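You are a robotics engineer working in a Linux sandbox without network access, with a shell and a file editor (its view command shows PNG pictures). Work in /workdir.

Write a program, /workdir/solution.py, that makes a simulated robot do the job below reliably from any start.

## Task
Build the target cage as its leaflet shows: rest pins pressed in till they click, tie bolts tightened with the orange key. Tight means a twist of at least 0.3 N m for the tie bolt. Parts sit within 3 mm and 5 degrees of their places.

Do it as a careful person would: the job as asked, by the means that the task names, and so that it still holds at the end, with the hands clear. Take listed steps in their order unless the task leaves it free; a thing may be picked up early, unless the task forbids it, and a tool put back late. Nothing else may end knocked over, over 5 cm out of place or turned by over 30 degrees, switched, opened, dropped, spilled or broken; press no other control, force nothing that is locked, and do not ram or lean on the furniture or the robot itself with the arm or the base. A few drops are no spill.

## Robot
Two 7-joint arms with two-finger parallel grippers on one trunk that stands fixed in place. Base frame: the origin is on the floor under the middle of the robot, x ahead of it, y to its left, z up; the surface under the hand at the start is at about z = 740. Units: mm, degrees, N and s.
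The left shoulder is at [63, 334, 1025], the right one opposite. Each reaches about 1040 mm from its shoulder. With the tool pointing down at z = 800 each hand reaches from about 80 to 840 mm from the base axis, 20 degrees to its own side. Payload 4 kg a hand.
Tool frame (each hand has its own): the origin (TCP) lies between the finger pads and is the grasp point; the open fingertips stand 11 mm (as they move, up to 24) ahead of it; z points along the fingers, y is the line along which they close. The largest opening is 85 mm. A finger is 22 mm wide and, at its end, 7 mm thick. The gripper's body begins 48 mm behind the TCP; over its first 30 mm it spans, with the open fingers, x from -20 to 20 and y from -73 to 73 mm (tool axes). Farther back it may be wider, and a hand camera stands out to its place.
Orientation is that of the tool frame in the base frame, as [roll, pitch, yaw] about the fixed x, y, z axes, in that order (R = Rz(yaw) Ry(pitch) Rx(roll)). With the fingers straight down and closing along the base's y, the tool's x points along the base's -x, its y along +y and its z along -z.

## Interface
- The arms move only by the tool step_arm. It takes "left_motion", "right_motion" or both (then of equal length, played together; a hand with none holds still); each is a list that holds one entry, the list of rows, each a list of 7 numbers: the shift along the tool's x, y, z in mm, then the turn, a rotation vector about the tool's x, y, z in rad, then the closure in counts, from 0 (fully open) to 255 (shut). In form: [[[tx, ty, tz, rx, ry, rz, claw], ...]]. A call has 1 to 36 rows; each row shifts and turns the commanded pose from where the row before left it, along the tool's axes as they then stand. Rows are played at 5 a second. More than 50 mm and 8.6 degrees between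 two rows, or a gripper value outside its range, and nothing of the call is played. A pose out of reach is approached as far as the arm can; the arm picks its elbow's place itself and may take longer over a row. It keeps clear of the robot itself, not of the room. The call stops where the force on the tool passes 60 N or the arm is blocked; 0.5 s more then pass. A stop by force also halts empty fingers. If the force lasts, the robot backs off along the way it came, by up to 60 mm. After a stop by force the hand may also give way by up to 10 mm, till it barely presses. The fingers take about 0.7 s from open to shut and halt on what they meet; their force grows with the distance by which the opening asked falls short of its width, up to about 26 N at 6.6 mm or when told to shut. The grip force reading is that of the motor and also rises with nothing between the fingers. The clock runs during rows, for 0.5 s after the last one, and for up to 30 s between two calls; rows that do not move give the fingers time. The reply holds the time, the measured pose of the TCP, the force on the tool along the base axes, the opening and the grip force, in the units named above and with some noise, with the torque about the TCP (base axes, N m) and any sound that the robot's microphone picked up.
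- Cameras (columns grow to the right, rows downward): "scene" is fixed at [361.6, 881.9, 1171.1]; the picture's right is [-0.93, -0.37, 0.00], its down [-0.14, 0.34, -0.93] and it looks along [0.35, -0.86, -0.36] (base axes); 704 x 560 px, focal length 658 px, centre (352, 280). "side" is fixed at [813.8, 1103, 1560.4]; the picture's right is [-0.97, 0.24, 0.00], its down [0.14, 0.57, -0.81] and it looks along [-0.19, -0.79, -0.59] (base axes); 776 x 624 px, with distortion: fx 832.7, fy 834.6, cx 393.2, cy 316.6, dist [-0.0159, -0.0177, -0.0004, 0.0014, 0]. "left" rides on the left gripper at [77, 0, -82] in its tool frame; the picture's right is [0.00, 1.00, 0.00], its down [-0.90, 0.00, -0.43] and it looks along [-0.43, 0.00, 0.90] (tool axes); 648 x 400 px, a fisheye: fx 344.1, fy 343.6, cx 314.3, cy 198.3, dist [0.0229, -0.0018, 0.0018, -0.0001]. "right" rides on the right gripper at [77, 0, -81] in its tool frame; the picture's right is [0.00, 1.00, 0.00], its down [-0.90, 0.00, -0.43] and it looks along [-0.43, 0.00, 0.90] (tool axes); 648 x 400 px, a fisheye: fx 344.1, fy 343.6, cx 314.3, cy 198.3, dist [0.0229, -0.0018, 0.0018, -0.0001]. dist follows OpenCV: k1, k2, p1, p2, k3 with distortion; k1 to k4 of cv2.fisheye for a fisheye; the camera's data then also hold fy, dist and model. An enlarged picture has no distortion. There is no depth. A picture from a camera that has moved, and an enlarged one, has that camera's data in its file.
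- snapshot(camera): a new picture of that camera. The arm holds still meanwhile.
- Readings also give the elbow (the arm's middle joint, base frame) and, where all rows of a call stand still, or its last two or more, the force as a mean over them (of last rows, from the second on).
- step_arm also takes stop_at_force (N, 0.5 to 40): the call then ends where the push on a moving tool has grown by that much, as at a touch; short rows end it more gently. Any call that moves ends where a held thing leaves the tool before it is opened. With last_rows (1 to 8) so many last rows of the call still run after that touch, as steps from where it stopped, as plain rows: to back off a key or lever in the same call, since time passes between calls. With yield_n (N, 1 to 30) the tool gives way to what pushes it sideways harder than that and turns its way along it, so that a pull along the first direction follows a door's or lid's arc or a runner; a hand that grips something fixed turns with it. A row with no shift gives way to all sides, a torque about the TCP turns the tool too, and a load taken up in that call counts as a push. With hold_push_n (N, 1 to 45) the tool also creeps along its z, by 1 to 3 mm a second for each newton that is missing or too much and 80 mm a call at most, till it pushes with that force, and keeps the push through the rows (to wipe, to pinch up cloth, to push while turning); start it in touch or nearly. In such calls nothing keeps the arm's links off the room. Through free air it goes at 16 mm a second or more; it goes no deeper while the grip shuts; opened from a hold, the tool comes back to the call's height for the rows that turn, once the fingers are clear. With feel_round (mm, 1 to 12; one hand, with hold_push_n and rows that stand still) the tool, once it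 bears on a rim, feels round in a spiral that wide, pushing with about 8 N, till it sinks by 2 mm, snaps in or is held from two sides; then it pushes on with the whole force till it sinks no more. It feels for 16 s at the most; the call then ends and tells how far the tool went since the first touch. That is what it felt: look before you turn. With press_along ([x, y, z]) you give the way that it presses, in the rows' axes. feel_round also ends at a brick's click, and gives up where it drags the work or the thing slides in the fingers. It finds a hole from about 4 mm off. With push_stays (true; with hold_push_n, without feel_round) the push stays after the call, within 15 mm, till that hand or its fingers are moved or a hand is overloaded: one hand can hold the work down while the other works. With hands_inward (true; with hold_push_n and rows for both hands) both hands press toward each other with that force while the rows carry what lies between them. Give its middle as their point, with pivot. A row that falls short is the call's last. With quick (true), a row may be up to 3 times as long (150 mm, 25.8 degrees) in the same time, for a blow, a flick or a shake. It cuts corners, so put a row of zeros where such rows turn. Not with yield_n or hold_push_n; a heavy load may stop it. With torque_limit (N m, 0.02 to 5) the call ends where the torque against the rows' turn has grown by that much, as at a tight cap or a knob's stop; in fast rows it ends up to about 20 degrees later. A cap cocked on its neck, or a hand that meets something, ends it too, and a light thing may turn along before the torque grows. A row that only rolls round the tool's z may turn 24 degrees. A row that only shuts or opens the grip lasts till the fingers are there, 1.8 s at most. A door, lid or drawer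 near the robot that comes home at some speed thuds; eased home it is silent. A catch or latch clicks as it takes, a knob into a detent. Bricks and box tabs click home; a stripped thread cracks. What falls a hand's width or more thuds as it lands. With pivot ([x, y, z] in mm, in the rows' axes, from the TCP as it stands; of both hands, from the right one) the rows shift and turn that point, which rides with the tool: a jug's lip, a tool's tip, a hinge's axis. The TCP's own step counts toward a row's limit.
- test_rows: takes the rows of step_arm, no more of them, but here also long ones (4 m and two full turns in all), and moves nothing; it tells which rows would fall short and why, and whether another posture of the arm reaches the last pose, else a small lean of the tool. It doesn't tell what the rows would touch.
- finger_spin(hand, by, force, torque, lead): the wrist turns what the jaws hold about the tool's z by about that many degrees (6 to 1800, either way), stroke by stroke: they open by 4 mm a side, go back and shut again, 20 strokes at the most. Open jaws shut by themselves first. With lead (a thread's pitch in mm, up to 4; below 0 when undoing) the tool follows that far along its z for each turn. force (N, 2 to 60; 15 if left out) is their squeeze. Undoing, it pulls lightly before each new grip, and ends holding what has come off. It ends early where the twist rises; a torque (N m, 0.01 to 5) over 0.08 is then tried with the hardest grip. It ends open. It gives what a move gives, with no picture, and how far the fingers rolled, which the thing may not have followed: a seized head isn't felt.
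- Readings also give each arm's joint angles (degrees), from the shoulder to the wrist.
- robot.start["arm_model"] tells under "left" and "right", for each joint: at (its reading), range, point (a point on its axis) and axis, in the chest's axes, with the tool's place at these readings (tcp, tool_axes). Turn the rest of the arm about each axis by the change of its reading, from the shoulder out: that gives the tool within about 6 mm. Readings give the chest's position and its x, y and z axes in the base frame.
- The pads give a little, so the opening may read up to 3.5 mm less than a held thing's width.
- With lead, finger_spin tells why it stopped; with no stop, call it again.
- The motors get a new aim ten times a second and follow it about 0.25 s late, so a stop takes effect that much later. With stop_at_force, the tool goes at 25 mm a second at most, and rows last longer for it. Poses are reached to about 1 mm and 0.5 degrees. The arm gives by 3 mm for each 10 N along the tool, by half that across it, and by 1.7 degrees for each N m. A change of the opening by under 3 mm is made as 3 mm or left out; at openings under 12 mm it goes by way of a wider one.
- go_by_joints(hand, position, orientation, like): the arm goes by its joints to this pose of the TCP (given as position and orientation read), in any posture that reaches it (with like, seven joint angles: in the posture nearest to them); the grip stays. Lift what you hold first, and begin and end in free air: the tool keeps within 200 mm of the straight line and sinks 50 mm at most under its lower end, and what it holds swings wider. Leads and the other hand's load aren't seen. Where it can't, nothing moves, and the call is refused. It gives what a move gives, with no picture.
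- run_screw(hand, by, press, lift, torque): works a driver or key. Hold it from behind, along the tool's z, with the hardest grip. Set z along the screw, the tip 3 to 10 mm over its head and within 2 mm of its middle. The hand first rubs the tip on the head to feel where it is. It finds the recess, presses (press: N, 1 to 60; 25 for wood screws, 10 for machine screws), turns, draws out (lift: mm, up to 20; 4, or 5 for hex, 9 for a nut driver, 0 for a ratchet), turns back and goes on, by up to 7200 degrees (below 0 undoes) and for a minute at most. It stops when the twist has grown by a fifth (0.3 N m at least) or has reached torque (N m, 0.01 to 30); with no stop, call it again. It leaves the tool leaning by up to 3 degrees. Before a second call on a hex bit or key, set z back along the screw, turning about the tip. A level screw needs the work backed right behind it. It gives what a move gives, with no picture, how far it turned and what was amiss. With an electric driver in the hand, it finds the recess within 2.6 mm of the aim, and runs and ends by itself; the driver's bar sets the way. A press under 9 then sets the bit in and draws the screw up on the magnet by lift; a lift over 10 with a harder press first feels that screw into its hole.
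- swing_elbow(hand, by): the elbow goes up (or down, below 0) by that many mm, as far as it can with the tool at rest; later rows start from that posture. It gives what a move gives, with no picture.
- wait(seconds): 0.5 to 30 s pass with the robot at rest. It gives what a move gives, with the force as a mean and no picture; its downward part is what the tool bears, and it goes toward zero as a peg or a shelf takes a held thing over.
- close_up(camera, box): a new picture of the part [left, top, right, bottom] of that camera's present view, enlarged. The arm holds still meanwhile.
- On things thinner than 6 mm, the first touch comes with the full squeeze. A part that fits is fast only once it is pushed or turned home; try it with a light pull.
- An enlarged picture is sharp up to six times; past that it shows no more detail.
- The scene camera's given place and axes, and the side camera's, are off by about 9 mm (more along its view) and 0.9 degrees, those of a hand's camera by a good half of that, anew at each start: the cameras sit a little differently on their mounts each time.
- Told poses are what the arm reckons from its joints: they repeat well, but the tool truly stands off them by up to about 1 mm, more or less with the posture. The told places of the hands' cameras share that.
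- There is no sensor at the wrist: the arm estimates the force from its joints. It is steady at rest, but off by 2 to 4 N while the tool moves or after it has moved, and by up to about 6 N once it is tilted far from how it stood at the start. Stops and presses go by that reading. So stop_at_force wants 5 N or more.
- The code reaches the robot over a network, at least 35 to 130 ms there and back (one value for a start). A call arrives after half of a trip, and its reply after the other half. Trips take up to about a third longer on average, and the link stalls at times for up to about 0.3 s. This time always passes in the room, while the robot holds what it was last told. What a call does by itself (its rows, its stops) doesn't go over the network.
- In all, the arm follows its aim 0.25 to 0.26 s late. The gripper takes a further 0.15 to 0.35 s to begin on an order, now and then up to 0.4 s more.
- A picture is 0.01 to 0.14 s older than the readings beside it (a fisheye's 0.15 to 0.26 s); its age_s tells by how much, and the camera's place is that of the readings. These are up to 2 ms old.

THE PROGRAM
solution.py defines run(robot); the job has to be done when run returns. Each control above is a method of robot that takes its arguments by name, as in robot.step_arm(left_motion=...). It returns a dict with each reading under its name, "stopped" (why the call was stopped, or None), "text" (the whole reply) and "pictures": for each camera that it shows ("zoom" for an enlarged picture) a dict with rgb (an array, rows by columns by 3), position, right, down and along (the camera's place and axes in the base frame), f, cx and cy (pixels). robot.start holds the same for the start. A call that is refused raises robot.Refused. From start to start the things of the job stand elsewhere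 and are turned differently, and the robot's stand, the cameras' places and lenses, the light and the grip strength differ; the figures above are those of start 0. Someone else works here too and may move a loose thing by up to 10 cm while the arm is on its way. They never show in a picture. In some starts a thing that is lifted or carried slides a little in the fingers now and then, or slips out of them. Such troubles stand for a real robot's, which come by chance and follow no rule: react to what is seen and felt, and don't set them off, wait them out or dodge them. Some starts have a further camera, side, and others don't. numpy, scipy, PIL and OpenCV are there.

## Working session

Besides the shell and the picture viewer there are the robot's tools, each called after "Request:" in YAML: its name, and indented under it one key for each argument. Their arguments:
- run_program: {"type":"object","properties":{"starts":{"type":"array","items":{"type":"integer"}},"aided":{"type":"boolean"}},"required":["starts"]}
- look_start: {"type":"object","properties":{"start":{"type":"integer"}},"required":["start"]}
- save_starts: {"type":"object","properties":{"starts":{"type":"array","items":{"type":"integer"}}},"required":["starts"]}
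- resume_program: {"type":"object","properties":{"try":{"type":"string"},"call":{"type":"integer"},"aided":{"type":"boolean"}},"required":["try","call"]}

Start 0 reads:
t: 0.0
left_position: [484.2, 399.3, 1080.3]
left_orientation: [-179.9, 0.1, -180.0]
left_force: [0.0, 0.0, 0.0]
left_torque: [0.0, 0.0, 0.0]
left_grip_width: 85.3
left_finger_force: 0.1
left_joint angles: [33.4, 24.3, 66.2, 82.5, -22.2, 87.4, -148.2]
left_elbow: [213.9, 239.0, 1406.0]
right_position: [454.7, -66.6, 1091.6]
right_orientation: [180.0, -0.1, 179.9]
right_force: [0.0, 0.0, 0.0]
right_torque: [0.0, 0.0, 0.0]
right_grip_width: 85.3
right_finger_force: 0.1
right_joint angles: [23.8, 23.5, -16.0, 69.4, 6.3, 88.0, 141.2]
right_elbow: [214.0, -268.1, 1411.1]
chest position: [-0.0, -0.3, 1024.9]
chest axes: [[1.0, -0.0002, 0.0], [0.0002, 1.0, 0.0], [0.0, 0.0, 1.0]]
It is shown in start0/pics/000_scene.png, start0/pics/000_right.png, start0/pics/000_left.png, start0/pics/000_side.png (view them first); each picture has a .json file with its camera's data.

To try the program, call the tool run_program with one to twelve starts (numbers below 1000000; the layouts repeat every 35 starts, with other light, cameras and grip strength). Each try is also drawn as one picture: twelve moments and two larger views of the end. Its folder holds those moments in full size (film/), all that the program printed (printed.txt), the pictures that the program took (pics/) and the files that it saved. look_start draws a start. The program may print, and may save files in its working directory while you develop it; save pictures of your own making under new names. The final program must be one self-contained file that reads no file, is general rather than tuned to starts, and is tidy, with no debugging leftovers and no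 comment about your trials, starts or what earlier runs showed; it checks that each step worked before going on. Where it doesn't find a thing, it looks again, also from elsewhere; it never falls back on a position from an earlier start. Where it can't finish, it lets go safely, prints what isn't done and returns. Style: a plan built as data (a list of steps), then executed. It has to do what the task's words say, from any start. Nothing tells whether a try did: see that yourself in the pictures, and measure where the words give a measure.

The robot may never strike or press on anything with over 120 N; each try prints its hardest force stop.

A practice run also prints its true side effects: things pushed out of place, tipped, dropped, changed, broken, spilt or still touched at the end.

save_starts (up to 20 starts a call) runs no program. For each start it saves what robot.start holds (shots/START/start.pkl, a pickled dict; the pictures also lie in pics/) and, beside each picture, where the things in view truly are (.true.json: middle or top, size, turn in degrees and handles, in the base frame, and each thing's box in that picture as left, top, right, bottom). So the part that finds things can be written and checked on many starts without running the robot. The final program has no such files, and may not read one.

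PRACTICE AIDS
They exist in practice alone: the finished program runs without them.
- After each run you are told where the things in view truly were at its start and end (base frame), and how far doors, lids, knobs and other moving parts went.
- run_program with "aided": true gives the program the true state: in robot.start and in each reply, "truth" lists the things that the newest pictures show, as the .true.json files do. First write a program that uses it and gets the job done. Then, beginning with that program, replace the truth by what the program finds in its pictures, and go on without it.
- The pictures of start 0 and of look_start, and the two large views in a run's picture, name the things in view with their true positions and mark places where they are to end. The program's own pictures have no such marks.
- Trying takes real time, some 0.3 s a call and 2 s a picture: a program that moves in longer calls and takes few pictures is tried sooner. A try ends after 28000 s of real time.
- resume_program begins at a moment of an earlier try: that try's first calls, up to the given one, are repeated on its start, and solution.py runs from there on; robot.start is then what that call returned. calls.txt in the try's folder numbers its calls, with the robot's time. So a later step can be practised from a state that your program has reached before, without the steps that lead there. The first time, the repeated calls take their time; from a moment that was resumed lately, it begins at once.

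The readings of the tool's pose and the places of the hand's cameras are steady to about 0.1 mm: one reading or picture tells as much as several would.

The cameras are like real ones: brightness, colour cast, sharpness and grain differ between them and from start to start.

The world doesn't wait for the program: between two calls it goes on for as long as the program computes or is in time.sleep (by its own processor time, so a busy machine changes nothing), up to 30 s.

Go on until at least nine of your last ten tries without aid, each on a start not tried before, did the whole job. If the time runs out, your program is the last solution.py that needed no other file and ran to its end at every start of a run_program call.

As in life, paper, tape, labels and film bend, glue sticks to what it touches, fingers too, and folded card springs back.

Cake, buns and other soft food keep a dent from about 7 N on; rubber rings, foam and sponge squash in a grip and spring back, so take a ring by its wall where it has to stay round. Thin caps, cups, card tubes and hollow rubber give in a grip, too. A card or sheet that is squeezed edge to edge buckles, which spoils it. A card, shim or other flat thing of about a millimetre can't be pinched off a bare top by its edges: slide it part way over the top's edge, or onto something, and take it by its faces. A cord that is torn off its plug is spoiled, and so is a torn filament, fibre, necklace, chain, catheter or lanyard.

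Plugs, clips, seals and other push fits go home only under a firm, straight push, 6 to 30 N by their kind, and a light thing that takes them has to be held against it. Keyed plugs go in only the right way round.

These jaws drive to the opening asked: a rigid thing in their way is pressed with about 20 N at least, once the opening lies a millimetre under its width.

```bash
cd /workdir; ls -laR . | head -60; cat start0/pics/*.json | head -150; nproc; free -g; python3 -c "import cv2, scipy, numpy; print(cv2.__version__, scipy.__version__, numpy.__version__)"
```

```text
.:
total 16
drwxr-xr-x  4 agent agent 4096 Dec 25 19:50 .
drwxr-xr-x 22 root  root  4096 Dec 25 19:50 ..
drwxr-xr-x  2 agent agent 4096 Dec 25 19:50 pics
drwxr-xr-x  3 agent agent 4096 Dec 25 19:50 start0

./pics:
total 8
drwxr-xr-x 2 agent agent 4096 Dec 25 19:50 .
drwxr-xr-x 4 agent agent 4096 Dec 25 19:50 ..

./start0:
total 12
drwxr-xr-x 3 agent agent 4096 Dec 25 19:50 .
drwxr-xr-x 4 agent agent 4096 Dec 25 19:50 ..
drwxr-xr-x 2 agent agent 4096 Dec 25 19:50 pics

./start0/pics:
total 1840
drwxr-xr-x 2 agent agent   4096 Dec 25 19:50 .
drwxr-xr-x 3 agent agent   4096 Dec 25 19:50 ..
-rw-r--r-- 1 agent agent    270 Jan  1  1970 000_left.json
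-rw-r--r-- 1 agent agent 338870 Jan  1  1970 000_left.png
-rw-r--r-- 1 agent agent    270 Jan  1  1970 000_right.json
-rw-r--r-- 1 agent agent 376686 Jan  1  1970 000_right.png
-rw-r--r-- 1 agent agent    196 Jan  1  1970 000_scene.json
-rw-r--r-- 1 agent agent 513616 Jan  1  1970 000_scene.png
-rw-r--r-- 1 agent agent    277 Jan  1  1970 000_side.json
-rw-r--r-- 1 agent agent 626547 Jan  1  1970 000_side.png
{"position": [407.6, 398.8, 1161.2], "right": [-0.0018, 1.0, 0.0006], "down": [0.9022, 0.0014, 0.4313], "along": [0.4313, 0.0013, -0.9022], "f": 344.1, "cx": 314.3, "cy": 198.3, "fy": 343.6, "dist": [0.0229, -0.0018, 0.0018, -0.0001], "model": "fisheye", "age_s": 0.159}{"position": [377.0, -67.5, 1173.2], "right": [-0.0007, 1.0, 0.0014], "down": [0.9032, 0.0001, 0.4292], "along": [0.4292, 0.0016, -0.9032], "f": 344.1, "cx": 314.3, "cy": 198.3, "fy": 343.6, "dist": [0.0229, -0.0018, 0.0018, -0.0001], "model": "fisheye", "age_s": 0.204}{"position": [361.6, 881.9, 1171.1], "right": [-0.9274, -0.3742, 0.0], "down": [-0.1357, 0.3362, -0.932], "along": [0.3487, -0.8643, -0.3625], "f": 657.7, "cx": 352.0, "cy": 280.0, "age_s": 0.042}{"position": [813.8, 1103.0, 1560.4], "right": [-0.9712, 0.2382, 0.0], "down": [0.1395, 0.5686, -0.8107], "along": [-0.1931, -0.7874, -0.5854], "f": 832.7, "cx": 393.2, "cy": 316.6, "fy": 834.6, "dist": [-0.0159, -0.0177, -0.0004, 0.0014, 0], "model": "radial", "age_s": 0.041}2
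               total        used        free      shared  buff/cache   available
Mem:               3           0           3           0           0           3
Swap:              0           0           0
4.12.0 1.16.1 2.3.5
```

View /workdir/start0/pics/000_scene.png

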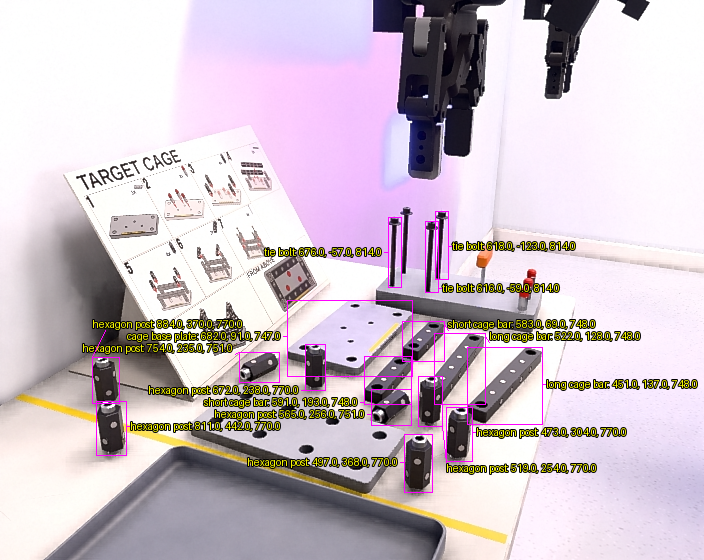

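View /workdir/start0/pics/000_right.png

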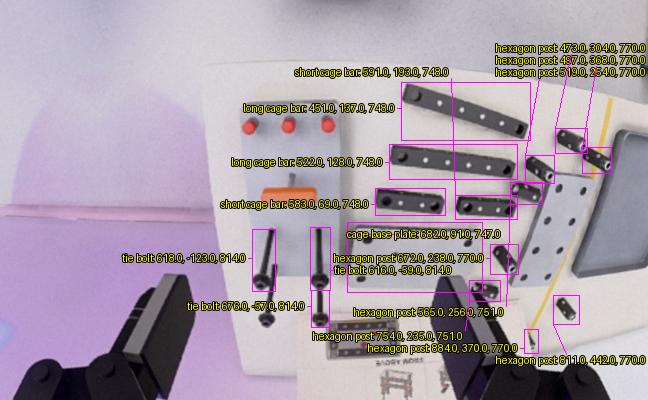

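View /workdir/start0/pics/000_left.png

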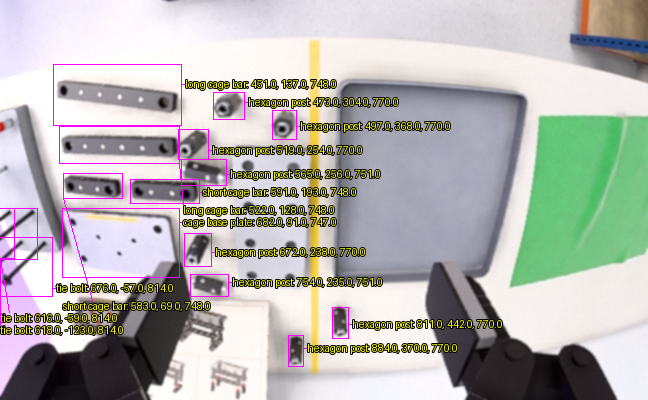

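View /workdir/start0/pics/000_side.png

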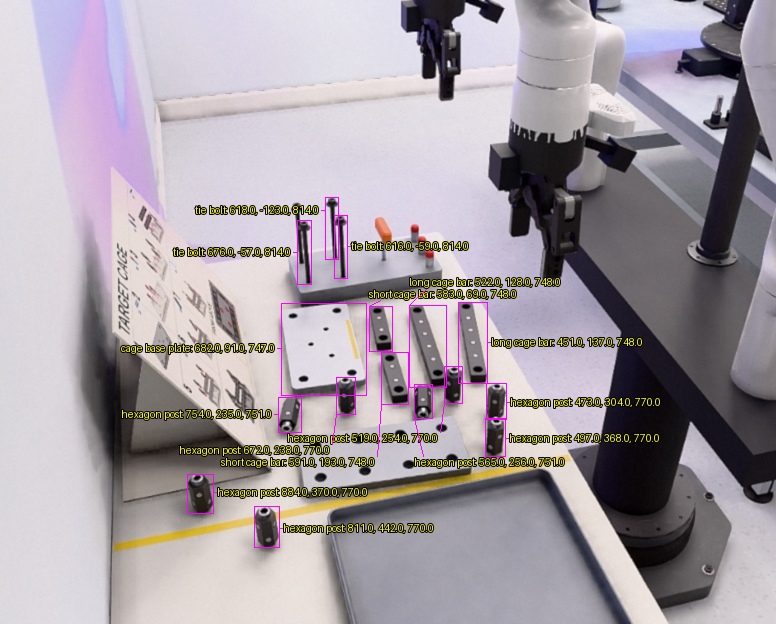

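Request:
save_starts:
  starts: [0,1,2,3,4,5,6,7,8,9,10,11,12,13,14,15,16,17,18,19]

```text
shots/0: start.pkl, pics/000_scene.true.json, pics/000_right.true.json, pics/000_left.true.json, pics/000_side.true.json
shots/1: start.pkl, pics/000_scene.true.json, pics/000_right.true.json, pics/000_left.true.json, pics/000_side.true.json
shots/2: start.pkl, pics/000_scene.true.json, pics/000_right.true.json, pics/000_left.true.json, pics/000_side.true.json
shots/3: start.pkl, pics/000_scene.true.json, pics/000_right.true.json, pics/000_left.true.json, pics/000_side.true.json
shots/4: start.pkl, pics/000_scene.true.json, pics/000_right.true.json, pics/000_left.true.json, pics/000_side.true.json
shots/5: start.pkl, pics/000_scene.true.json, pics/000_right.true.json, pics/000_left.true.json, pics/000_side.true.json
shots/6: start.pkl, pics/000_scene.true.json, pics/000_right.true.json, pics/000_left.true.json, pics/000_side.true.json
shots/7: start.pkl, pics/000_scene.true.json, pics/000_right.true.json, pics/000_left.true.json, pics/000_side.true.json
shots/8: start.pkl, pics/000_scene.true.json, pics/000_right.true.json, pics/000_left.true.json, pics/000_side.true.json
shots/9: start.pkl, pics/000_scene.true.json, pics/000_right.true.json, pics/000_left.true.json, pics/000_side.true.json
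shots/10: start.pkl, pics/000_scene.true.json, pics/000_right.true.json, pics/000_left.true.json, pics/000_side.true.json
shots/11: start.pkl, pics/000_scene.true.json, pics/000_right.true.json, pics/000_left.true.json, pics/000_side.true.json
shots/12: start.pkl, pics/000_scene.true.json, pics/000_right.true.json, pics/000_left.true.json, pics/000_side.true.json
shots/13: start.pkl, pics/000_scene.true.json, pics/000_right.true.json, pics/000_left.true.json, pics/000_side.true.json
shots/14: start.pkl, pics/000_scene.true.json, pics/000_right.true.json, pics/000_left.true.json, pics/000_side.true.json
shots/15: start.pkl, pics/000_scene.true.json, pics/000_right.true.json, pics/000_left.true.json, pics/000_side.true.json
shots/16: start.pkl, pics/000_scene.true.json, pics/000_right.true.json, pics/000_left.true.json, pics/000_side.true.json
shots/17: start.pkl, pics/000_scene.true.json, pics/000_right.true.json, pics/000_left.true.json, pics/000_side.true.json
shots/18: start.pkl, pics/000_scene.true.json, pics/000_right.true.json, pics/000_left.true.json, pics/000_side.true.json
shots/19: start.pkl, pics/000_scene.true.json, pics/000_right.true.json, pics/000_left.true.json, pics/000_side.true.json
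```

Request:
save_starts:
  starts: [20,21,22,23,24,25,26,27,28,29,30,31,32,33,34]

```text
shots/20: start.pkl, pics/000_scene.true.json, pics/000_right.true.json, pics/000_left.true.json, pics/000_side.true.json
shots/21: start.pkl, pics/000_scene.true.json, pics/000_right.true.json, pics/000_left.true.json, pics/000_side.true.json
shots/22: start.pkl, pics/000_scene.true.json, pics/000_right.true.json, pics/000_left.true.json, pics/000_side.true.json
shots/23: start.pkl, pics/000_scene.true.json, pics/000_right.true.json, pics/000_left.true.json, pics/000_side.true.json
shots/24: start.pkl, pics/000_scene.true.json, pics/000_right.true.json, pics/000_left.true.json, pics/000_side.true.json
shots/25: start.pkl, pics/000_scene.true.json, pics/000_right.true.json, pics/000_left.true.json, pics/000_side.true.json
shots/26: start.pkl, pics/000_scene.true.json, pics/000_right.true.json, pics/000_left.true.json, pics/000_side.true.json
shots/27: start.pkl, pics/000_scene.true.json, pics/000_right.true.json, pics/000_left.true.json, pics/000_side.true.json
shots/28: start.pkl, pics/000_scene.true.json, pics/000_right.true.json, pics/000_left.true.json, pics/000_side.true.json
shots/29: start.pkl, pics/000_scene.true.json, pics/000_right.true.json, pics/000_left.true.json, pics/000_side.true.json
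shots/30: start.pkl, pics/000_scene.true.json, pics/000_right.true.json, pics/000_left.true.json, pics/000_side.true.json
shots/31: start.pkl, pics/000_scene.true.json, pics/000_right.true.json, pics/000_left.true.json, pics/000_side.true.json
shots/32: start.pkl, pics/000_scene.true.json, pics/000_right.true.json, pics/000_left.true.json, pics/000_side.true.json
shots/33: start.pkl, pics/000_scene.true.json, pics/000_right.true.json, pics/000_left.true.json, pics/000_side.true.json
shots/34: start.pkl, pics/000_scene.true.json, pics/000_right.true.json, pics/000_left.true.json, pics/000_side.true.json
```

```bash
cd /workdir; ls -R shots/0; cat shots/0/pics/000_scene.true.json; echo; python3 -c "
import pickle
d=pickle.load(open('shots/0/start.pkl','rb'))
for k,v in d.items():
    if k=='pictures':
        for c,p in v.items(): print(c,{a:(b if a!='rgb' else b.shape) for a,b in p.items()})
    else: print(k,repr(v))
"
```

```text
shots/0:
pics
start.pkl

shots/0/pics:
000_left.json
000_left.png
000_left.true.json
000_right.json
000_right.png
000_right.true.json
000_scene.json
000_scene.png
000_scene.true.json
000_side.json
000_side.png
000_side.true.json
{"time_s": 0.0, "things": [{"name": "cage base plate", "centre": [682.0, 91.0, 747.0], "size": [200.0, 110.0, 14.0], "yaw": -93.0, "tilt": 0, "foot_top_z": [740.0, 754.0], "box": [287, 300, 412, 376]}, {"name": "hexagon post", "centre": [519.0, 254.0, 770.0], "size": [25.0, 22.0, 59.0], "yaw": 64.0, "tilt": 0, "foot_top_z": [740.0, 799.0], "box": [418, 376, 442, 426]}, {"name": "hexagon post", "centre": [672.0, 238.0, 770.0], "size": [25.0, 22.0, 59.0], "yaw": -144.0, "tilt": 0, "foot_top_z": [740.0, 799.0], "box": [305, 344, 325, 390]}, {"name": "hexagon post", "centre": [497.0, 368.0, 770.0], "size": [25.0, 22.0, 59.0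], "yaw": 132.0, "tilt": 0, "foot_top_z": [740.0, 799.0], "box": [404, 434, 432, 492]}, {"name": "hexagon post", "centre": [565.0, 256.0, 751.0], "size": [25.0, 22.0, 59.0], "yaw": -15.0, "tilt": 90, "foot_top_z": [735.0, 767.0], "box": [371, 389, 411, 425]}, {"name": "hexagon post", "centre": [754.0, 235.0, 751.0], "size": [25.0, 22.0, 59.0], "yaw": 163.0, "tilt": 90, "foot_top_z": [740.0, 762.0], "box": [239, 352, 279, 382]}, {"name": "hexagon post", "centre": [473.0, 304.0, 770.0], "size": [25.0, 22.0, 59.0], "yaw": 91.0, "tilt": 0, "foot_top_z": [740.0, 799.0], "box": [446, 407, 472, 461]}, {"name": "hexagon post", "centre": [884.0, 370.0, 770.0], "size": [25.0, 22.0, 59.0], "yaw": -4.0, "tilt": 0, "foot_top_z": [740.0, 799.0], "box": [92, 357, 119, 403]}, {"name": "hexagon post", "centre": [811.0, 442.0, 770.0], "size": [25.0, 22.0, 59.0], "yaw": -180.0, "tilt": 0, "foot_top_z": [740.0, 799.0], "box": [96, 401, 126, 455]}, {"name": "long cage bar", "centre": [451.0, 137.0, 748.0], "size": [186.0, 24.0, 16.0], "yaw": -102.0, "tilt": 0, "foot_top_z": [740.0, 756.0], "box": [467, 347, 542, 424]}, {"name": "short cage bar", "centre": [583.0, 69.0, 748.0], "size": [98.0, 24.0, 16.0], "yaw": -96.0, "tilt": 0, "foot_top_z": [740.0, 756.0], "box": [402, 321, 444, 361]}, {"name": "long cage bar", "centre": [522.0, 128.0, 748.0], "size": [186.0, 24.0, 16.0], "yaw": -95.0, "tilt": 0, "foot_top_z": [740.0, 756.0], "box": [434, 333, 485, 404]}, {"name": "short cage bar", "centre": [591.0, 193.0, 748.0], "size": [98.0, 24.0, 16.0], "yaw": -94.0, "tilt": 0, "foot_top_z": [740.0, 756.0], "box": [364, 356, 411, 404]}, {"name": "tie bolt", "centre": [616.0, -59.0, 814.0], "size": [21.0, 21.0, 141.0], "yaw": -89.0, "tilt": 0, "foot_top_z": [744.0, 885.0], "box": [425, 221, 438, 292]},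 {"name": "tie bolt", "centre": [618.0, -123.0, 814.0], "size": [21.0, 21.0, 141.0], "yaw": -89.0, "tilt": 0, "foot_top_z": [744.0, 885.0], "box": [435, 211, 448, 279]}, {"name": "tie bolt", "centre": [676.0, -57.0, 814.0], "size": [21.0, 21.0, 141.0], "yaw": -89.0, "tilt": 0, "foot_top_z": [744.0, 885.0], "box": [388, 217, 401, 287]}]}
stopped None
text 't: 0.0\nleft_position: [484.2, 399.3, 1080.3]\nleft_orientation: [-179.9, 0.1, -180.0]\nleft_force: [0.0, 0.0, 0.0]\nleft_torque: [0.0, 0.0, 0.0]\nleft_grip_width: 85.3\nleft_finger_force: 0.1\nleft_joint angles: [33.4, 24.3, 66.2, 82.5, -22.2, 87.4, -148.2]\nleft_elbow: [213.9, 239.0, 1406.0]\nright_position: [454.7, -66.6, 1091.6]\nright_orientation: [180.0, -0.1, 179.9]\nright_force: [0.0, 0.0, 0.0]\nright_torque: [0.0, 0.0, 0.0]\nright_grip_width: 85.3\nright_finger_force: 0.1\nright_joint angles: [23.8, 23.5, -16.0, 69.4, 6.3, 88.0, 141.2]\nright_elbow: [214.0, -268.1, 1411.1]\nchest position: [-0.0, -0.3, 1024.9]\nchest axes: [[1.0, -0.0002, 0.0], [0.0002, 1.0, 0.0], [0.0, 0.0, 1.0]]'
t 0.0
left_position [484.2, 399.3, 1080.3]
left_orientation [-179.9, 0.1, -180.0]
left_force [0.0, 0.0, 0.0]
left_torque [0.0, 0.0, 0.0]
left_grip_width 85.3
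left_finger_force 0.1
left_joint angles [33.4, 24.3, 66.2, 82.5, -22.2, 87.4, -148.2]
left_elbow [213.9, 239.0, 1406.0]
right_position [454.7, -66.6, 1091.6]
right_orientation [180.0, -0.1, 179.9]
right_force [0.0, 0.0, 0.0]
right_torque [0.0, 0.0, 0.0]
right_grip_width 85.3
right_finger_force 0.1
right_joint angles [23.8, 23.5, -16.0, 69.4, 6.3, 88.0, 141.2]
right_elbow [214.0, -268.1, 1411.1]
chest position [-0.0, -0.3, 1024.9]
chest axes [[1.0, -0.0002, 0.0], [0.0002, 1.0, 0.0], [0.0, 0.0, 1.0]]
scene {'position': array([ 361.6,  881.9, 1171.1]), 'right': array([-0.9274, -0.3742,  0.    ]), 'down': array([-0.1357,  0.3362, -0.932 ]), 'along': array([ 0.3487, -0.8643, -0.3625]), 'f': 657.7, 'cx': 352.0, 'cy': 280.0, 'age_s': 0.042, 'rgb': (560, 704, 3)}
right {'position': array([ 377. ,  -67.5, 1173.2]), 'right': array([-7.0e-04,  1.0e+00,  1.4e-03]), 'down': array([9.032e-01, 1.000e-04, 4.292e-01]), 'along': array([ 0.4292,  0.0016, -0.9032]), 'f': 344.1, 'cx': 314.3, 'cy': 198.3, 'fy': 343.6, 'dist': array([ 0.0229, -0.0018,  0.0018, -0.0001]), 'model': 'fisheye', 'age_s': 0.204, 'rgb': (400, 648, 3)}
left {'position': array([ 407.6,  398.8, 1161.2]), 'right': array([-1.8e-03,  1.0e+00,  6.0e-04]), 'down': array([0.9022, 0.0014, 0.4313]), 'along': array([ 0.4313,  0.0013, -0.9022]), 'f': 344.1, 'cx': 314.3, 'cy': 198.3, 'fy': 343.6, 'dist': array([ 0.0229, -0.0018,  0.0018, -0.0001]), 'model': 'fisheye', 'age_s': 0.159, 'rgb': (400, 648, 3)}
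side {'position': array([ 813.8, 1103. , 1560.4]), 'right': array([-0.9712,  0.2382,  0.    ]), 'down': array([ 0.1395,  0.5686, -0.8107]), 'along': array([-0.1931, -0.7874, -0.5854]), 'f': 832.7, 'cx': 393.2, 'cy': 316.6, 'fy': 834.6, 'dist': array([-0.0159, -0.0177, -0.0004,  0.0014,  0.    ]), 'model': 'radial', 'age_s': 0.041, 'rgb': (624, 776, 3)}
arm_model {'left': {'at': [33.45, 24.26, 66.24, 82.47, -22.2, 87.41, -148.2], 'range': [[-175.0, 175.0], [-126.0, 126.0], [-175.0, 175.0], [2.0, 145.0], [-175.0, 175.0], [-117.0, 117.0], [-175.0, 175.0]], 'point': [[60.0, 330.0, -128.4], [63.0, 334.5, 0.0], [138.6, 292.2, 191.8], [213.8, 239.4, 381.2], [393.7, 344.2, 369.5], [483.7, 399.8, 364.8], [484.0, 399.5, 197.3]], 'axis': [[0.0, 0.0, -1.0], [0.5511, 0.8344, 0.0], [0.3428, -0.2265, 0.9117], [-0.4742, 0.796, 0.3761], [0.8488, 0.5268, -0.0446], [-0.5274, 0.8496, -0.0016], [0.0013, -0.001, -1.0]], 'slides': [False, False, False, False, False, False, False], 'tcp': [484.2, 399.4, 55.3], 'tool_axes': [[-1.0, -0.0005, -0.0013], [-0.0005, 1.0, -0.001], [0.0013, -0.001, -1.0]]}, 'right': {'at': [23.77, 23.47, -16.0, 69.39, 6.28, 88.02, 141.23], 'range': [[-175.0, 175.0], [-126.0, 126.0], [-175.0, 175.0], [2.0, 145.0], [-175.0, 175.0], [-117.0, 117.0], [-175.0, 175.0]], 'point': [[60.0, -330.0, -128.4], [62.2, -334.9, 0.0], [141.4, -307.0, 193.0], [214.1, -268.3, 386.7], [372.7, -133.0, 380.0], [455.1, -66.6, 376.2], [454.9, -66.5, 208.8]], 'axis': [[0.0, 0.0, 1.0], [-0.4031, 0.9152, 0.0], [-0.3644, -0.1605, -0.9173], [-0.6189, 0.7778, 0.1098], [-0.7796, -0.6253, 0.0355], [-0.6257, 0.7801, 0.0005], [0.001, 0.0002, 1.0]], 'slides': [False, False, False, False, False, False, False], 'tcp': [454.7, -66.5, 66.7], 'tool_axes': [[-1.0, 0.0007, 0.001], [0.0007, 1.0, -0.0002], [-0.001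, -0.0002, -1.0]]}}
```

```bash
cd /workdir; mkdir -p dev v; python3 -c "
import json,glob,pickle
for s in range(35):
    T={}
    for f in glob.glob(f'shots/{s}/pics/*.true.json'):
        for t in json.load(open(f))['things']:
            T[(t['name'],tuple(t['centre']))]=t
    d=pickle.load(open(f'shots/{s}/start.pkl','rb'))
    print('==',s,list(d['pictures']),d['left_position'],d['right_position'],d['chest position'], d['pictures']['scene']['position'])
    if s<6:
      for k in sorted(T): t=T[k]; print('   ',t['name'],t['centre'],t['size'],t['yaw'],t['tilt'],t['foot_top_z'],[ (a,b) for a,b in t.items() if a not in('name','centre','size','yaw','tilt','foot_top_z','box')])
"
cat > dev/mont.py <<'E'
import sys,cv2,numpy as np
def mont(files,out,cols,scale=1.0):
    ims=[cv2.imread(f) if isinstance(f,str) else f for f in files]
    h=max(i.shape[0] for i in ims);w=max(i.shape[1] for i in ims)
    rows=(len(ims)+cols-1)//cols
    M=np.zeros((rows*h,cols*w,3),np.uint8)
    for k,i in enumerate(ims):
        i=i.copy()
        if isinstance(files[k],str): cv2.putText(i,'/'.join(files[k].split('/')[-3:]),(4,14),0,0.45,(0,0,255),1)
        M[k//cols*h:k//cols*h+i.shape[0],k%cols*w:k%cols*w+i.shape[1]]=i
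    if scale!=1: M=cv2.resize(M,None,fx=scale,fy=scale,interpolation=cv2.INTER_AREA if scale<1 else cv2.INTER_CUBIC)
    cv2.imwrite(out,M)
if __name__=='__main__':
    mont(sys.argv[4:],sys.argv[1],int(sys.argv[2]),float(sys.argv[3]))
E
python3 dev/mont.py v/m1.png 3 0.9 shots/{1,2,3,4,5,6}/pics/000_scene.png
```

```text
== 0 ['scene', 'right', 'left', 'side'] [484.2, 399.3, 1080.3] [454.7, -66.6, 1091.6] [-0.0, -0.3, 1024.9] [ 361.6  881.9 1171.1]
    cage base plate [682.0, 91.0, 747.0] [200.0, 110.0, 14.0] -93.0 0 [740.0, 754.0] []
    hexagon post [473.0, 304.0, 770.0] [25.0, 22.0, 59.0] 91.0 0 [740.0, 799.0] []
    hexagon post [497.0, 368.0, 770.0] [25.0, 22.0, 59.0] 132.0 0 [740.0, 799.0] []
    hexagon post [519.0, 254.0, 770.0] [25.0, 22.0, 59.0] 64.0 0 [740.0, 799.0] []
    hexagon post [565.0, 256.0, 751.0] [25.0, 22.0, 59.0] -15.0 90 [735.0, 767.0] []
    hexagon post [672.0, 238.0, 770.0] [25.0, 22.0, 59.0] -144.0 0 [740.0, 799.0] []
    hexagon post [754.0, 235.0, 751.0] [25.0, 22.0, 59.0] 163.0 90 [740.0, 762.0] []
    hexagon post [811.0, 442.0, 770.0] [25.0, 22.0, 59.0] -180.0 0 [740.0, 799.0] []
    hexagon post [884.0, 370.0, 770.0] [25.0, 22.0, 59.0] -4.0 0 [740.0, 799.0] []
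    long cage bar [451.0, 137.0, 748.0] [186.0, 24.0, 16.0] -102.0 0 [740.0, 756.0] []
    long cage bar [522.0, 128.0, 748.0] [186.0, 24.0, 16.0] -95.0 0 [740.0, 756.0] []
    short cage bar [583.0, 69.0, 748.0] [98.0, 24.0, 16.0] -96.0 0 [740.0, 756.0] []
    short cage bar [591.0, 193.0, 748.0] [98.0, 24.0, 16.0] -94.0 0 [740.0, 756.0] []
    tie bolt [616.0, -59.0, 814.0] [21.0, 21.0, 141.0] -89.0 0 [744.0, 885.0] []
    tie bolt [618.0, -123.0, 814.0] [21.0, 21.0, 141.0] -89.0 0 [744.0, 885.0] []
    tie bolt [676.0, -57.0, 814.0] [21.0, 21.0, 141.0] -89.0 0 [744.0, 885.0] []
== 1 ['scene', 'right', 'left', 'side'] [418.4, 190.4, 1090.4] [508.9, -191.4, 1004.9] [-0.1, 0.0, 1024.8] [ 132.5  730.2 1232.3]
    cage base plate [715.0, 14.0, 747.0] [200.0, 110.0, 14.0] -90.0 0 [740.0, 754.0] []
    hexagon post [419.0, -66.0, 770.0] [25.0, 22.0, 59.0] 8.0 0 [740.0, 799.0] []
    hexagon post [438.0, 158.0, 770.0] [25.0, 22.0, 59.0] 154.0 0 [740.0, 799.0] []
    hexagon post [477.0, 246.0, 770.0] [25.0, 22.0, 59.0] 73.0 0 [740.0, 799.0] []
    hexagon post [485.0, 293.0, 770.0] [25.0, 22.0, 59.0] 73.0 0 [740.0, 799.0] []
    hexagon post [539.0, 295.0, 770.0] [25.0, 22.0, 59.0] -53.0 0 [740.0, 799.0] []
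    hexagon post [560.0, 16.0, 770.0] [25.0, 22.0, 59.0] 142.0 0 [740.0, 799.0] []
    hexagon post [561.0, 127.0, 770.0] [25.0, 22.0, 59.0] -83.0 0 [740.0, 799.0] []
    hexagon post [831.0, 260.0, 770.0] [25.0, 22.0, 59.0] 93.0 0 [740.0, 799.0] []
    long cage bar [460.0, 20.0, 748.0] [186.0, 24.0, 16.0] -90.0 0 [740.0, 756.0] []
    long cage bar [512.0, 55.0, 748.0] [186.0, 24.0, 16.0] -92.0 0 [740.0, 756.0] []
    short cage bar [459.0, -156.0, 748.0] [98.0, 24.0, 16.0] -81.0 0 [740.0, 756.0] []
    short cage bar [627.0, 48.0, 748.0] [98.0, 24.0, 16.0] -85.0 0 [740.0, 756.0] []
    tie bolt [687.0, -261.0, 814.0] [21.0, 21.0, 141.0] -90.0 0 [744.0, 885.0] []
    tie bolt [687.0, -197.0, 814.0] [21.0, 21.0, 141.0] -90.0 0 [744.0, 885.0] []
    tie bolt [747.0, -197.0, 814.0] [21.0, 21.0, 141.0] -90.0 0 [744.0, 885.0] []
== 2 ['scene', 'right', 'left', 'side'] [477.3, 259.7, 1053.8] [495.7, -222.9, 1014.7] [0.1, -0.1, 1024.5] [ 172.5 1062.6 1315.2]
    cage base plate [665.0, -17.0, 747.0] [200.0, 110.0, 14.0] -87.0 0 [740.0, 754.0] []
    hexagon post [452.0, 208.0, 770.0] [25.0, 22.0, 59.0] 154.0 0 [740.0, 799.0] []
    hexagon post [455.0, 84.0, 770.0] [25.0, 22.0, 59.0] -98.0 0 [740.0, 799.0] []
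    hexagon post [473.0, 153.0, 770.0] [25.0, 22.0, 59.0] 38.0 0 [740.0, 799.0] []
    hexagon post [553.0, 247.0, 770.0] [25.0, 22.0, 59.0] -156.0 0 [740.0, 799.0] []
    hexagon post [630.0, 96.0, 760.0] [25.0, 22.0, 59.0] 140.0 65 [732.0, 787.0] []
    hexagon post [725.0, 146.0, 776.0] [25.0, 22.0, 59.0] -90.0 0 [747.0, 806.0] []
    hexagon post [757.0, -76.0, 770.0] [25.0, 22.0, 59.0] 70.0 0 [740.0, 799.0] []
    hexagon post [859.0, 234.0, 770.0] [25.0, 22.0, 59.0] 140.0 0 [740.0, 799.0] []
    long cage bar [450.0, -77.0, 748.0] [186.0, 24.0, 16.0] -102.0 0 [740.0, 756.0] []
    long cage bar [510.0, -36.0, 748.0] [186.0, 24.0, 16.0] -90.0 0 [740.0, 756.0] []
    short cage bar [552.0, -91.0, 748.0] [98.0, 24.0, 16.0] -90.0 0 [740.0, 756.0] []
    short cage bar [577.0, 29.0, 748.0] [98.0, 24.0, 16.0] -90.0 0 [740.0, 756.0] []
    tie bolt [681.0, -271.0, 814.0] [21.0, 21.0, 141.0] -95.0 0 [744.0, 885.0] []
    tie bolt [686.0, -208.0, 814.0] [21.0, 21.0, 141.0] -95.0 0 [744.0, 885.0] []
    tie bolt [746.0, -213.0, 814.0] [21.0, 21.0, 141.0] -95.0 0 [744.0, 885.0] []
== 3 ['scene', 'right', 'left', 'side'] [468.4, 275.7, 1049.9] [448.3, -102.5, 1036.1] [0.1, -0.1, 1024.6] [ 180.2  796.9 1185.5]
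    cage base plate [693.0, 63.0, 747.0] [200.0, 110.0, 14.0] -85.0 0 [740.0, 754.0] []
    hexagon post [436.0, -65.0, 770.0] [25.0, 22.0, 59.0] 34.0 0 [740.0, 799.0] []
    hexagon post [467.0, 213.0, 770.0] [25.0, 22.0, 59.0] 169.0 0 [740.0, 799.0] []
    hexagon post [480.0, 272.0, 770.0] [25.0, 22.0, 59.0] -131.0 0 [740.0, 799.0] []
    hexagon post [524.0, 180.0, 770.0] [25.0, 22.0, 59.0] 128.0 0 [740.0, 799.0] []
    hexagon post [540.0, 354.0, 760.0] [25.0, 22.0, 59.0] -32.0 64 [732.0, 788.0] []
    hexagon post [666.0, 199.0, 770.0] [25.0, 22.0, 59.0] -88.0 0 [740.0, 799.0] []
    hexagon post [777.0, 228.0, 760.0] [25.0, 22.0, 59.0] -90.0 63 [737.0, 783.0] []
    hexagon post [799.0, 367.0, 770.0] [25.0, 22.0, 59.0] 95.0 0 [740.0, 799.0] []
    long cage bar [459.0, 78.0, 748.0] [186.0, 24.0, 16.0] -89.0 0 [740.0, 756.0] []
    long cage bar [526.0, 34.0, 748.0] [186.0, 24.0, 16.0] -87.0 0 [740.0, 756.0] []
    short cage bar [577.0, 98.0, 748.0] [98.0, 24.0, 16.0] -95.0 0 [740.0, 756.0] []
    short cage bar [579.0, -19.0, 748.0] [98.0, 24.0, 16.0] -101.0 0 [740.0, 756.0] []
    tie bolt [644.0, -126.0, 814.0] [21.0, 21.0, 141.0] -83.0 0 [744.0, 885.0] []
    tie bolt [652.0, -190.0, 814.0] [21.0, 21.0, 141.0] -83.0 0 [744.0, 885.0] []
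    tie bolt [704.0, -119.0, 814.0] [21.0, 21.0, 141.0] -83.0 0 [744.0, 885.0] []
== 4 ['scene', 'right', 'left', 'side'] [437.3, 143.3, 1082.6] [515.4, -173.3, 999.2] [0.1, -0.0, 1024.8] [ 241.1 1097.8 1320.7]
    cage base plate [676.0, -50.0, 747.0] [200.0, 110.0, 14.0] -95.0 0 [740.0, 754.0] []
    hexagon post [442.0, 40.0, 770.0] [25.0, 22.0, 59.0] 89.0 0 [740.0, 799.0] []
    hexagon post [465.0, 243.0, 770.0] [25.0, 22.0, 59.0] 104.0 0 [740.0, 799.0] []
    hexagon post [470.0, 103.0, 770.0] [25.0, 22.0, 59.0] 118.0 0 [740.0, 799.0] []
    hexagon post [492.0, 171.0, 770.0] [25.0, 22.0, 59.0] 47.0 0 [740.0, 799.0] []
    hexagon post [612.0, 100.0, 770.0] [25.0, 22.0, 59.0] -77.0 0 [740.0, 799.0] []
    hexagon post [721.0, 95.0, 770.0] [25.0, 22.0, 59.0] -109.0 0 [740.0, 799.0] []
    hexagon post [766.0, 97.0, 770.0] [25.0, 22.0, 59.0] -9.0 0 [740.0, 799.0] []
    hexagon post [794.0, 259.0, 770.0] [25.0, 22.0, 59.0] -67.0 0 [740.0, 799.0] []
    long cage bar [449.0, -84.0, 748.0] [186.0, 24.0, 16.0] -79.0 0 [740.0, 756.0] []
    long cage bar [528.0, -17.0, 748.0] [186.0, 24.0, 16.0] -94.0 0 [740.0, 756.0] []
    short cage bar [580.0, -121.0, 748.0] [98.0, 24.0, 16.0] -85.0 0 [740.0, 756.0] []
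    short cage bar [583.0, 21.0, 748.0] [98.0, 24.0, 16.0] -91.0 0 [740.0, 756.0] []
    tie bolt [609.0, -298.0, 814.0] [21.0, 21.0, 141.0] -95.0 0 [744.0, 885.0] []
    tie bolt [614.0, -235.0, 814.0] [21.0, 21.0, 141.0] -95.0 0 [744.0, 885.0] []
    tie bolt [674.0, -239.0, 814.0] [21.0, 21.0, 141.0] -95.0 0 [744.0, 885.0] []
== 5 ['scene', 'right', 'left', 'side'] [557.0, 506.0, 983.7] [535.6, -90.8, 992.9] [0.2, 0.0, 1024.9] [ 139.   897.2 1128.2]
    cage base plate [693.0, 123.0, 747.0] [200.0, 110.0, 14.0] -96.0 0 [740.0, 754.0] []
    hexagon post [438.0, -1.0, 770.0] [25.0, 22.0, 59.0] 46.0 0 [740.0, 799.0] []
    hexagon post [449.0, 400.0, 770.0] [25.0, 22.0, 59.0] 155.0 0 [740.0, 799.0] []
    hexagon post [494.0, -1.0, 770.0] [25.0, 22.0, 59.0] 174.0 0 [740.0, 799.0] []
    hexagon post [584.0, 401.0, 770.0] [25.0, 22.0, 59.0] -96.0 0 [740.0, 799.0] []
    hexagon post [586.0, 243.0, 770.0] [25.0, 22.0, 59.0] -110.0 0 [740.0, 799.0] []
    hexagon post [746.0, 235.0, 759.0] [25.0, 22.0, 59.0] -33.0 69 [733.0, 785.0] []
    hexagon post [748.0, 397.0, 770.0] [25.0, 22.0, 59.0] -140.0 0 [740.0, 799.0] []
    hexagon post [855.0, 385.0, 770.0] [25.0, 22.0, 59.0] -99.0 0 [740.0, 799.0] []
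    long cage bar [470.0, 124.0, 748.0] [186.0, 24.0, 16.0] -91.0 0 [740.0, 756.0] []
    long cage bar [530.0, 127.0, 748.0] [186.0, 24.0, 16.0] -82.0 0 [740.0, 756.0] []
    short cage bar [450.0, 314.0, 748.0] [98.0, 24.0, 16.0] 98.0 0 [740.0, 756.0] []
    short cage bar [593.0, 143.0, 748.0] [98.0, 24.0, 16.0] 82.0 0 [740.0, 756.0] []
    tie bolt [595.0, -70.0, 814.0] [21.0, 21.0, 141.0] -87.0 0 [744.0, 885.0] []
    tie bolt [598.0, -134.0, 814.0] [21.0, 21.0, 141.0] -87.0 0 [744.0, 885.0] []
    tie bolt [655.0, -67.0, 814.0] [21.0, 21.0, 141.0] -87.0 0 [744.0, 885.0] []
== 6 ['scene', 'right', 'left', 'side'] [513.4, 333.7, 1008.6] [501.9, -207.9, 1051.7] [-0.1, 0.0, 1024.8] [ 101.3  684.4 1175.2]
== 7 ['scene', 'right', 'left', 'side'] [485.5, 244.5, 987.2] [497.6, -218.6, 1019.9] [0.1, -0.1, 1025.1] [ 109.9  774.6 1050. ]
== 8 ['scene', 'right', 'left', 'side'] [482.7, 250.2, 1082.7] [439.1, -136.4, 1089.5] [0.1, -0.0, 1024.8] [ 238.3  791.7 1178.4]
== 9 ['scene', 'right', 'left', 'side'] [511.5, 183.3, 998.0] [502.0, -208.0, 1019.5] [-0.1, 0.2, 1024.8] [  45.4  636.3 1086.9]
== 10 ['scene', 'right', 'left', 'side'] [470.8, 272.1, 1062.9] [452.9, -81.3, 1074.0] [-0.1, -0.2, 1024.9] [ 231.5 -714.  1115.7]
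== 11 ['scene', 'right', 'left', 'side'] [419.8, 187.3, 1084.2] [499.9, -214.2, 993.5] [0.1, 0.1, 1024.8] [ 110.9  630.2 1067.7]
== 12 ['scene', 'right', 'left', 'side'] [372.8, -48.0, 1044.1] [391.2, -568.8, 984.9] [0.1, -0.1, 1024.9] [ 886.5  304.6 1234.6]
== 13 ['scene', 'right', 'left', 'side'] [480.9, 320.6, 992.5] [453.7, -74.3, 1062.7] [-0.1, 0.1, 1024.9] [ -16.8  640.5 1144.3]
== 14 ['scene', 'right', 'left', 'side'] [482.4, 338.7, 999.7] [373.5, -44.1, 1082.5] [0.1, 0.0, 1024.8] [ 238.1 -715.1 1058.4]
== 15 ['scene', 'right', 'left', 'side'] [415.8, 195.1, 1087.1] [486.9, -241.7, 1005.6] [-0.1, 0.0, 1025.0] [ 263.1  751.9 1156.6]
== 16 ['scene', 'right', 'left', 'side'] [444.2, 120.0, 1062.9] [465.7, -282.1, 1070.9] [0.2, -0.0, 1024.8] [  78.5  665.7 1274.6]
== 17 ['scene', 'right', 'left', 'side'] [461.3, 287.7, 1086.5] [519.5, -158.3, 993.6] [0.1, 0.1, 1024.8] [ 288.7 -676.2 1187.3]
== 18 ['scene', 'right', 'left', 'side'] [428.7, 166.6, 1065.1] [496.8, -220.6, 1065.9] [0.0, -0.0, 1024.9] [  65.4  593.  1125.3]
== 19 ['scene', 'right', 'left', 'side'] [472.0, 269.0, 1079.7] [507.8, -192.4, 1019.2] [0.0, 0.2, 1024.6] [ -14.  -971.2 1130.2]
== 20 ['scene', 'right', 'left', 'side'] [496.3, 220.8, 1019.9] [469.3, -274.3, 1061.1] [0.1, 0.1, 1024.8] [ 264.  -802.3 1074.8]
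== 21 ['scene', 'right', 'left', 'side'] [417.0, 193.9, 1073.3] [403.7, -220.6, 1086.7] [-0.1, 0.1, 1024.8] [ 257.3  754.7 1180. ]
== 22 ['scene', 'right', 'left', 'side'] [450.4, 92.6, 1089.5] [477.9, -259.0, 1055.4] [0.1, 0.1, 1024.9] [ 103.8  671.  1125.9]
== 23 ['scene', 'right', 'left', 'side'] [439.8, 133.2, 1064.7] [423.2, -180.1, 1084.7] [0.2, -0.1, 1024.9] [  63.5 -641.8 1213.4]
== 24 ['scene', 'right', 'left', 'side'] [466.0, 369.1, 1085.9] [448.5, -100.7, 1052.0] [0.0, 0.0, 1024.7] [ 297.   858.  1161.1]
== 25 ['scene', 'right', 'left', 'side'] [496.1, 222.2, 998.8] [511.7, -181.8, 1021.9] [-0.1, -0.1, 1024.9] [  -1.8 1023.4 1280.1]
== 26 ['scene', 'right', 'left', 'side'] [486.3, 241.8, 984.0] [432.9, -154.7, 1079.5] [-0.1, -0.1, 1024.9] [ 424.1  846.5 1070.9]
== 27 ['scene', 'right', 'left', 'side'] [498.7, 215.5, 1002.3] [498.9, -215.7, 1061.7] [-0.0, -0.1, 1024.8] [ 221.8 -824.3 1176.9]
== 28 ['scene', 'right', 'left', 'side'] [501.8, 305.8, 1030.9] [515.6, -171.5, 1029.5] [0.2, -0.0, 1024.7] [ 122.3 1102.6 1363. ]
== 29 ['scene', 'right', 'left', 'side'] [470.9, 271.6, 1016.4] [512.9, -180.5, 1010.7] [-0.1, -0.0, 1024.9] [ 172.4  840.9 1089.8]
== 30 ['scene', 'right', 'left', 'side'] [427.1, 170.6, 1092.6] [505.0, -334.1, 1011.5] [-0.1, 0.1, 1024.8] [ 325.1 -822.2 1132.3]
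== 31 ['scene', 'right', 'left', 'side'] [512.3, 180.8, 986.6] [499.7, -214.2, 1029.4] [-0.1, 0.0, 1024.8] [ 340.6  761.5 1034.3]
== 32 ['scene', 'right', 'left', 'side'] [444.8, 114.6, 1066.1] [425.2, -175.3, 1079.0] [-0.3, -0.1, 1024.6] [ 200.7  656.1 1189.6]
== 33 ['scene', 'right', 'left', 'side'] [451.2, 302.7, 1070.6] [376.2, -15.0, 1032.1] [-0.2, -0.0, 1024.9] [ -50.3  720.3 1234.4]
== 34 ['scene', 'right', 'left', 'side'] [540.5, -56.2, 1075.1] [329.8, -491.5, 1055.1] [0.0, -0.1, 1024.7] [ 807.4  405.9 1087.7]
```

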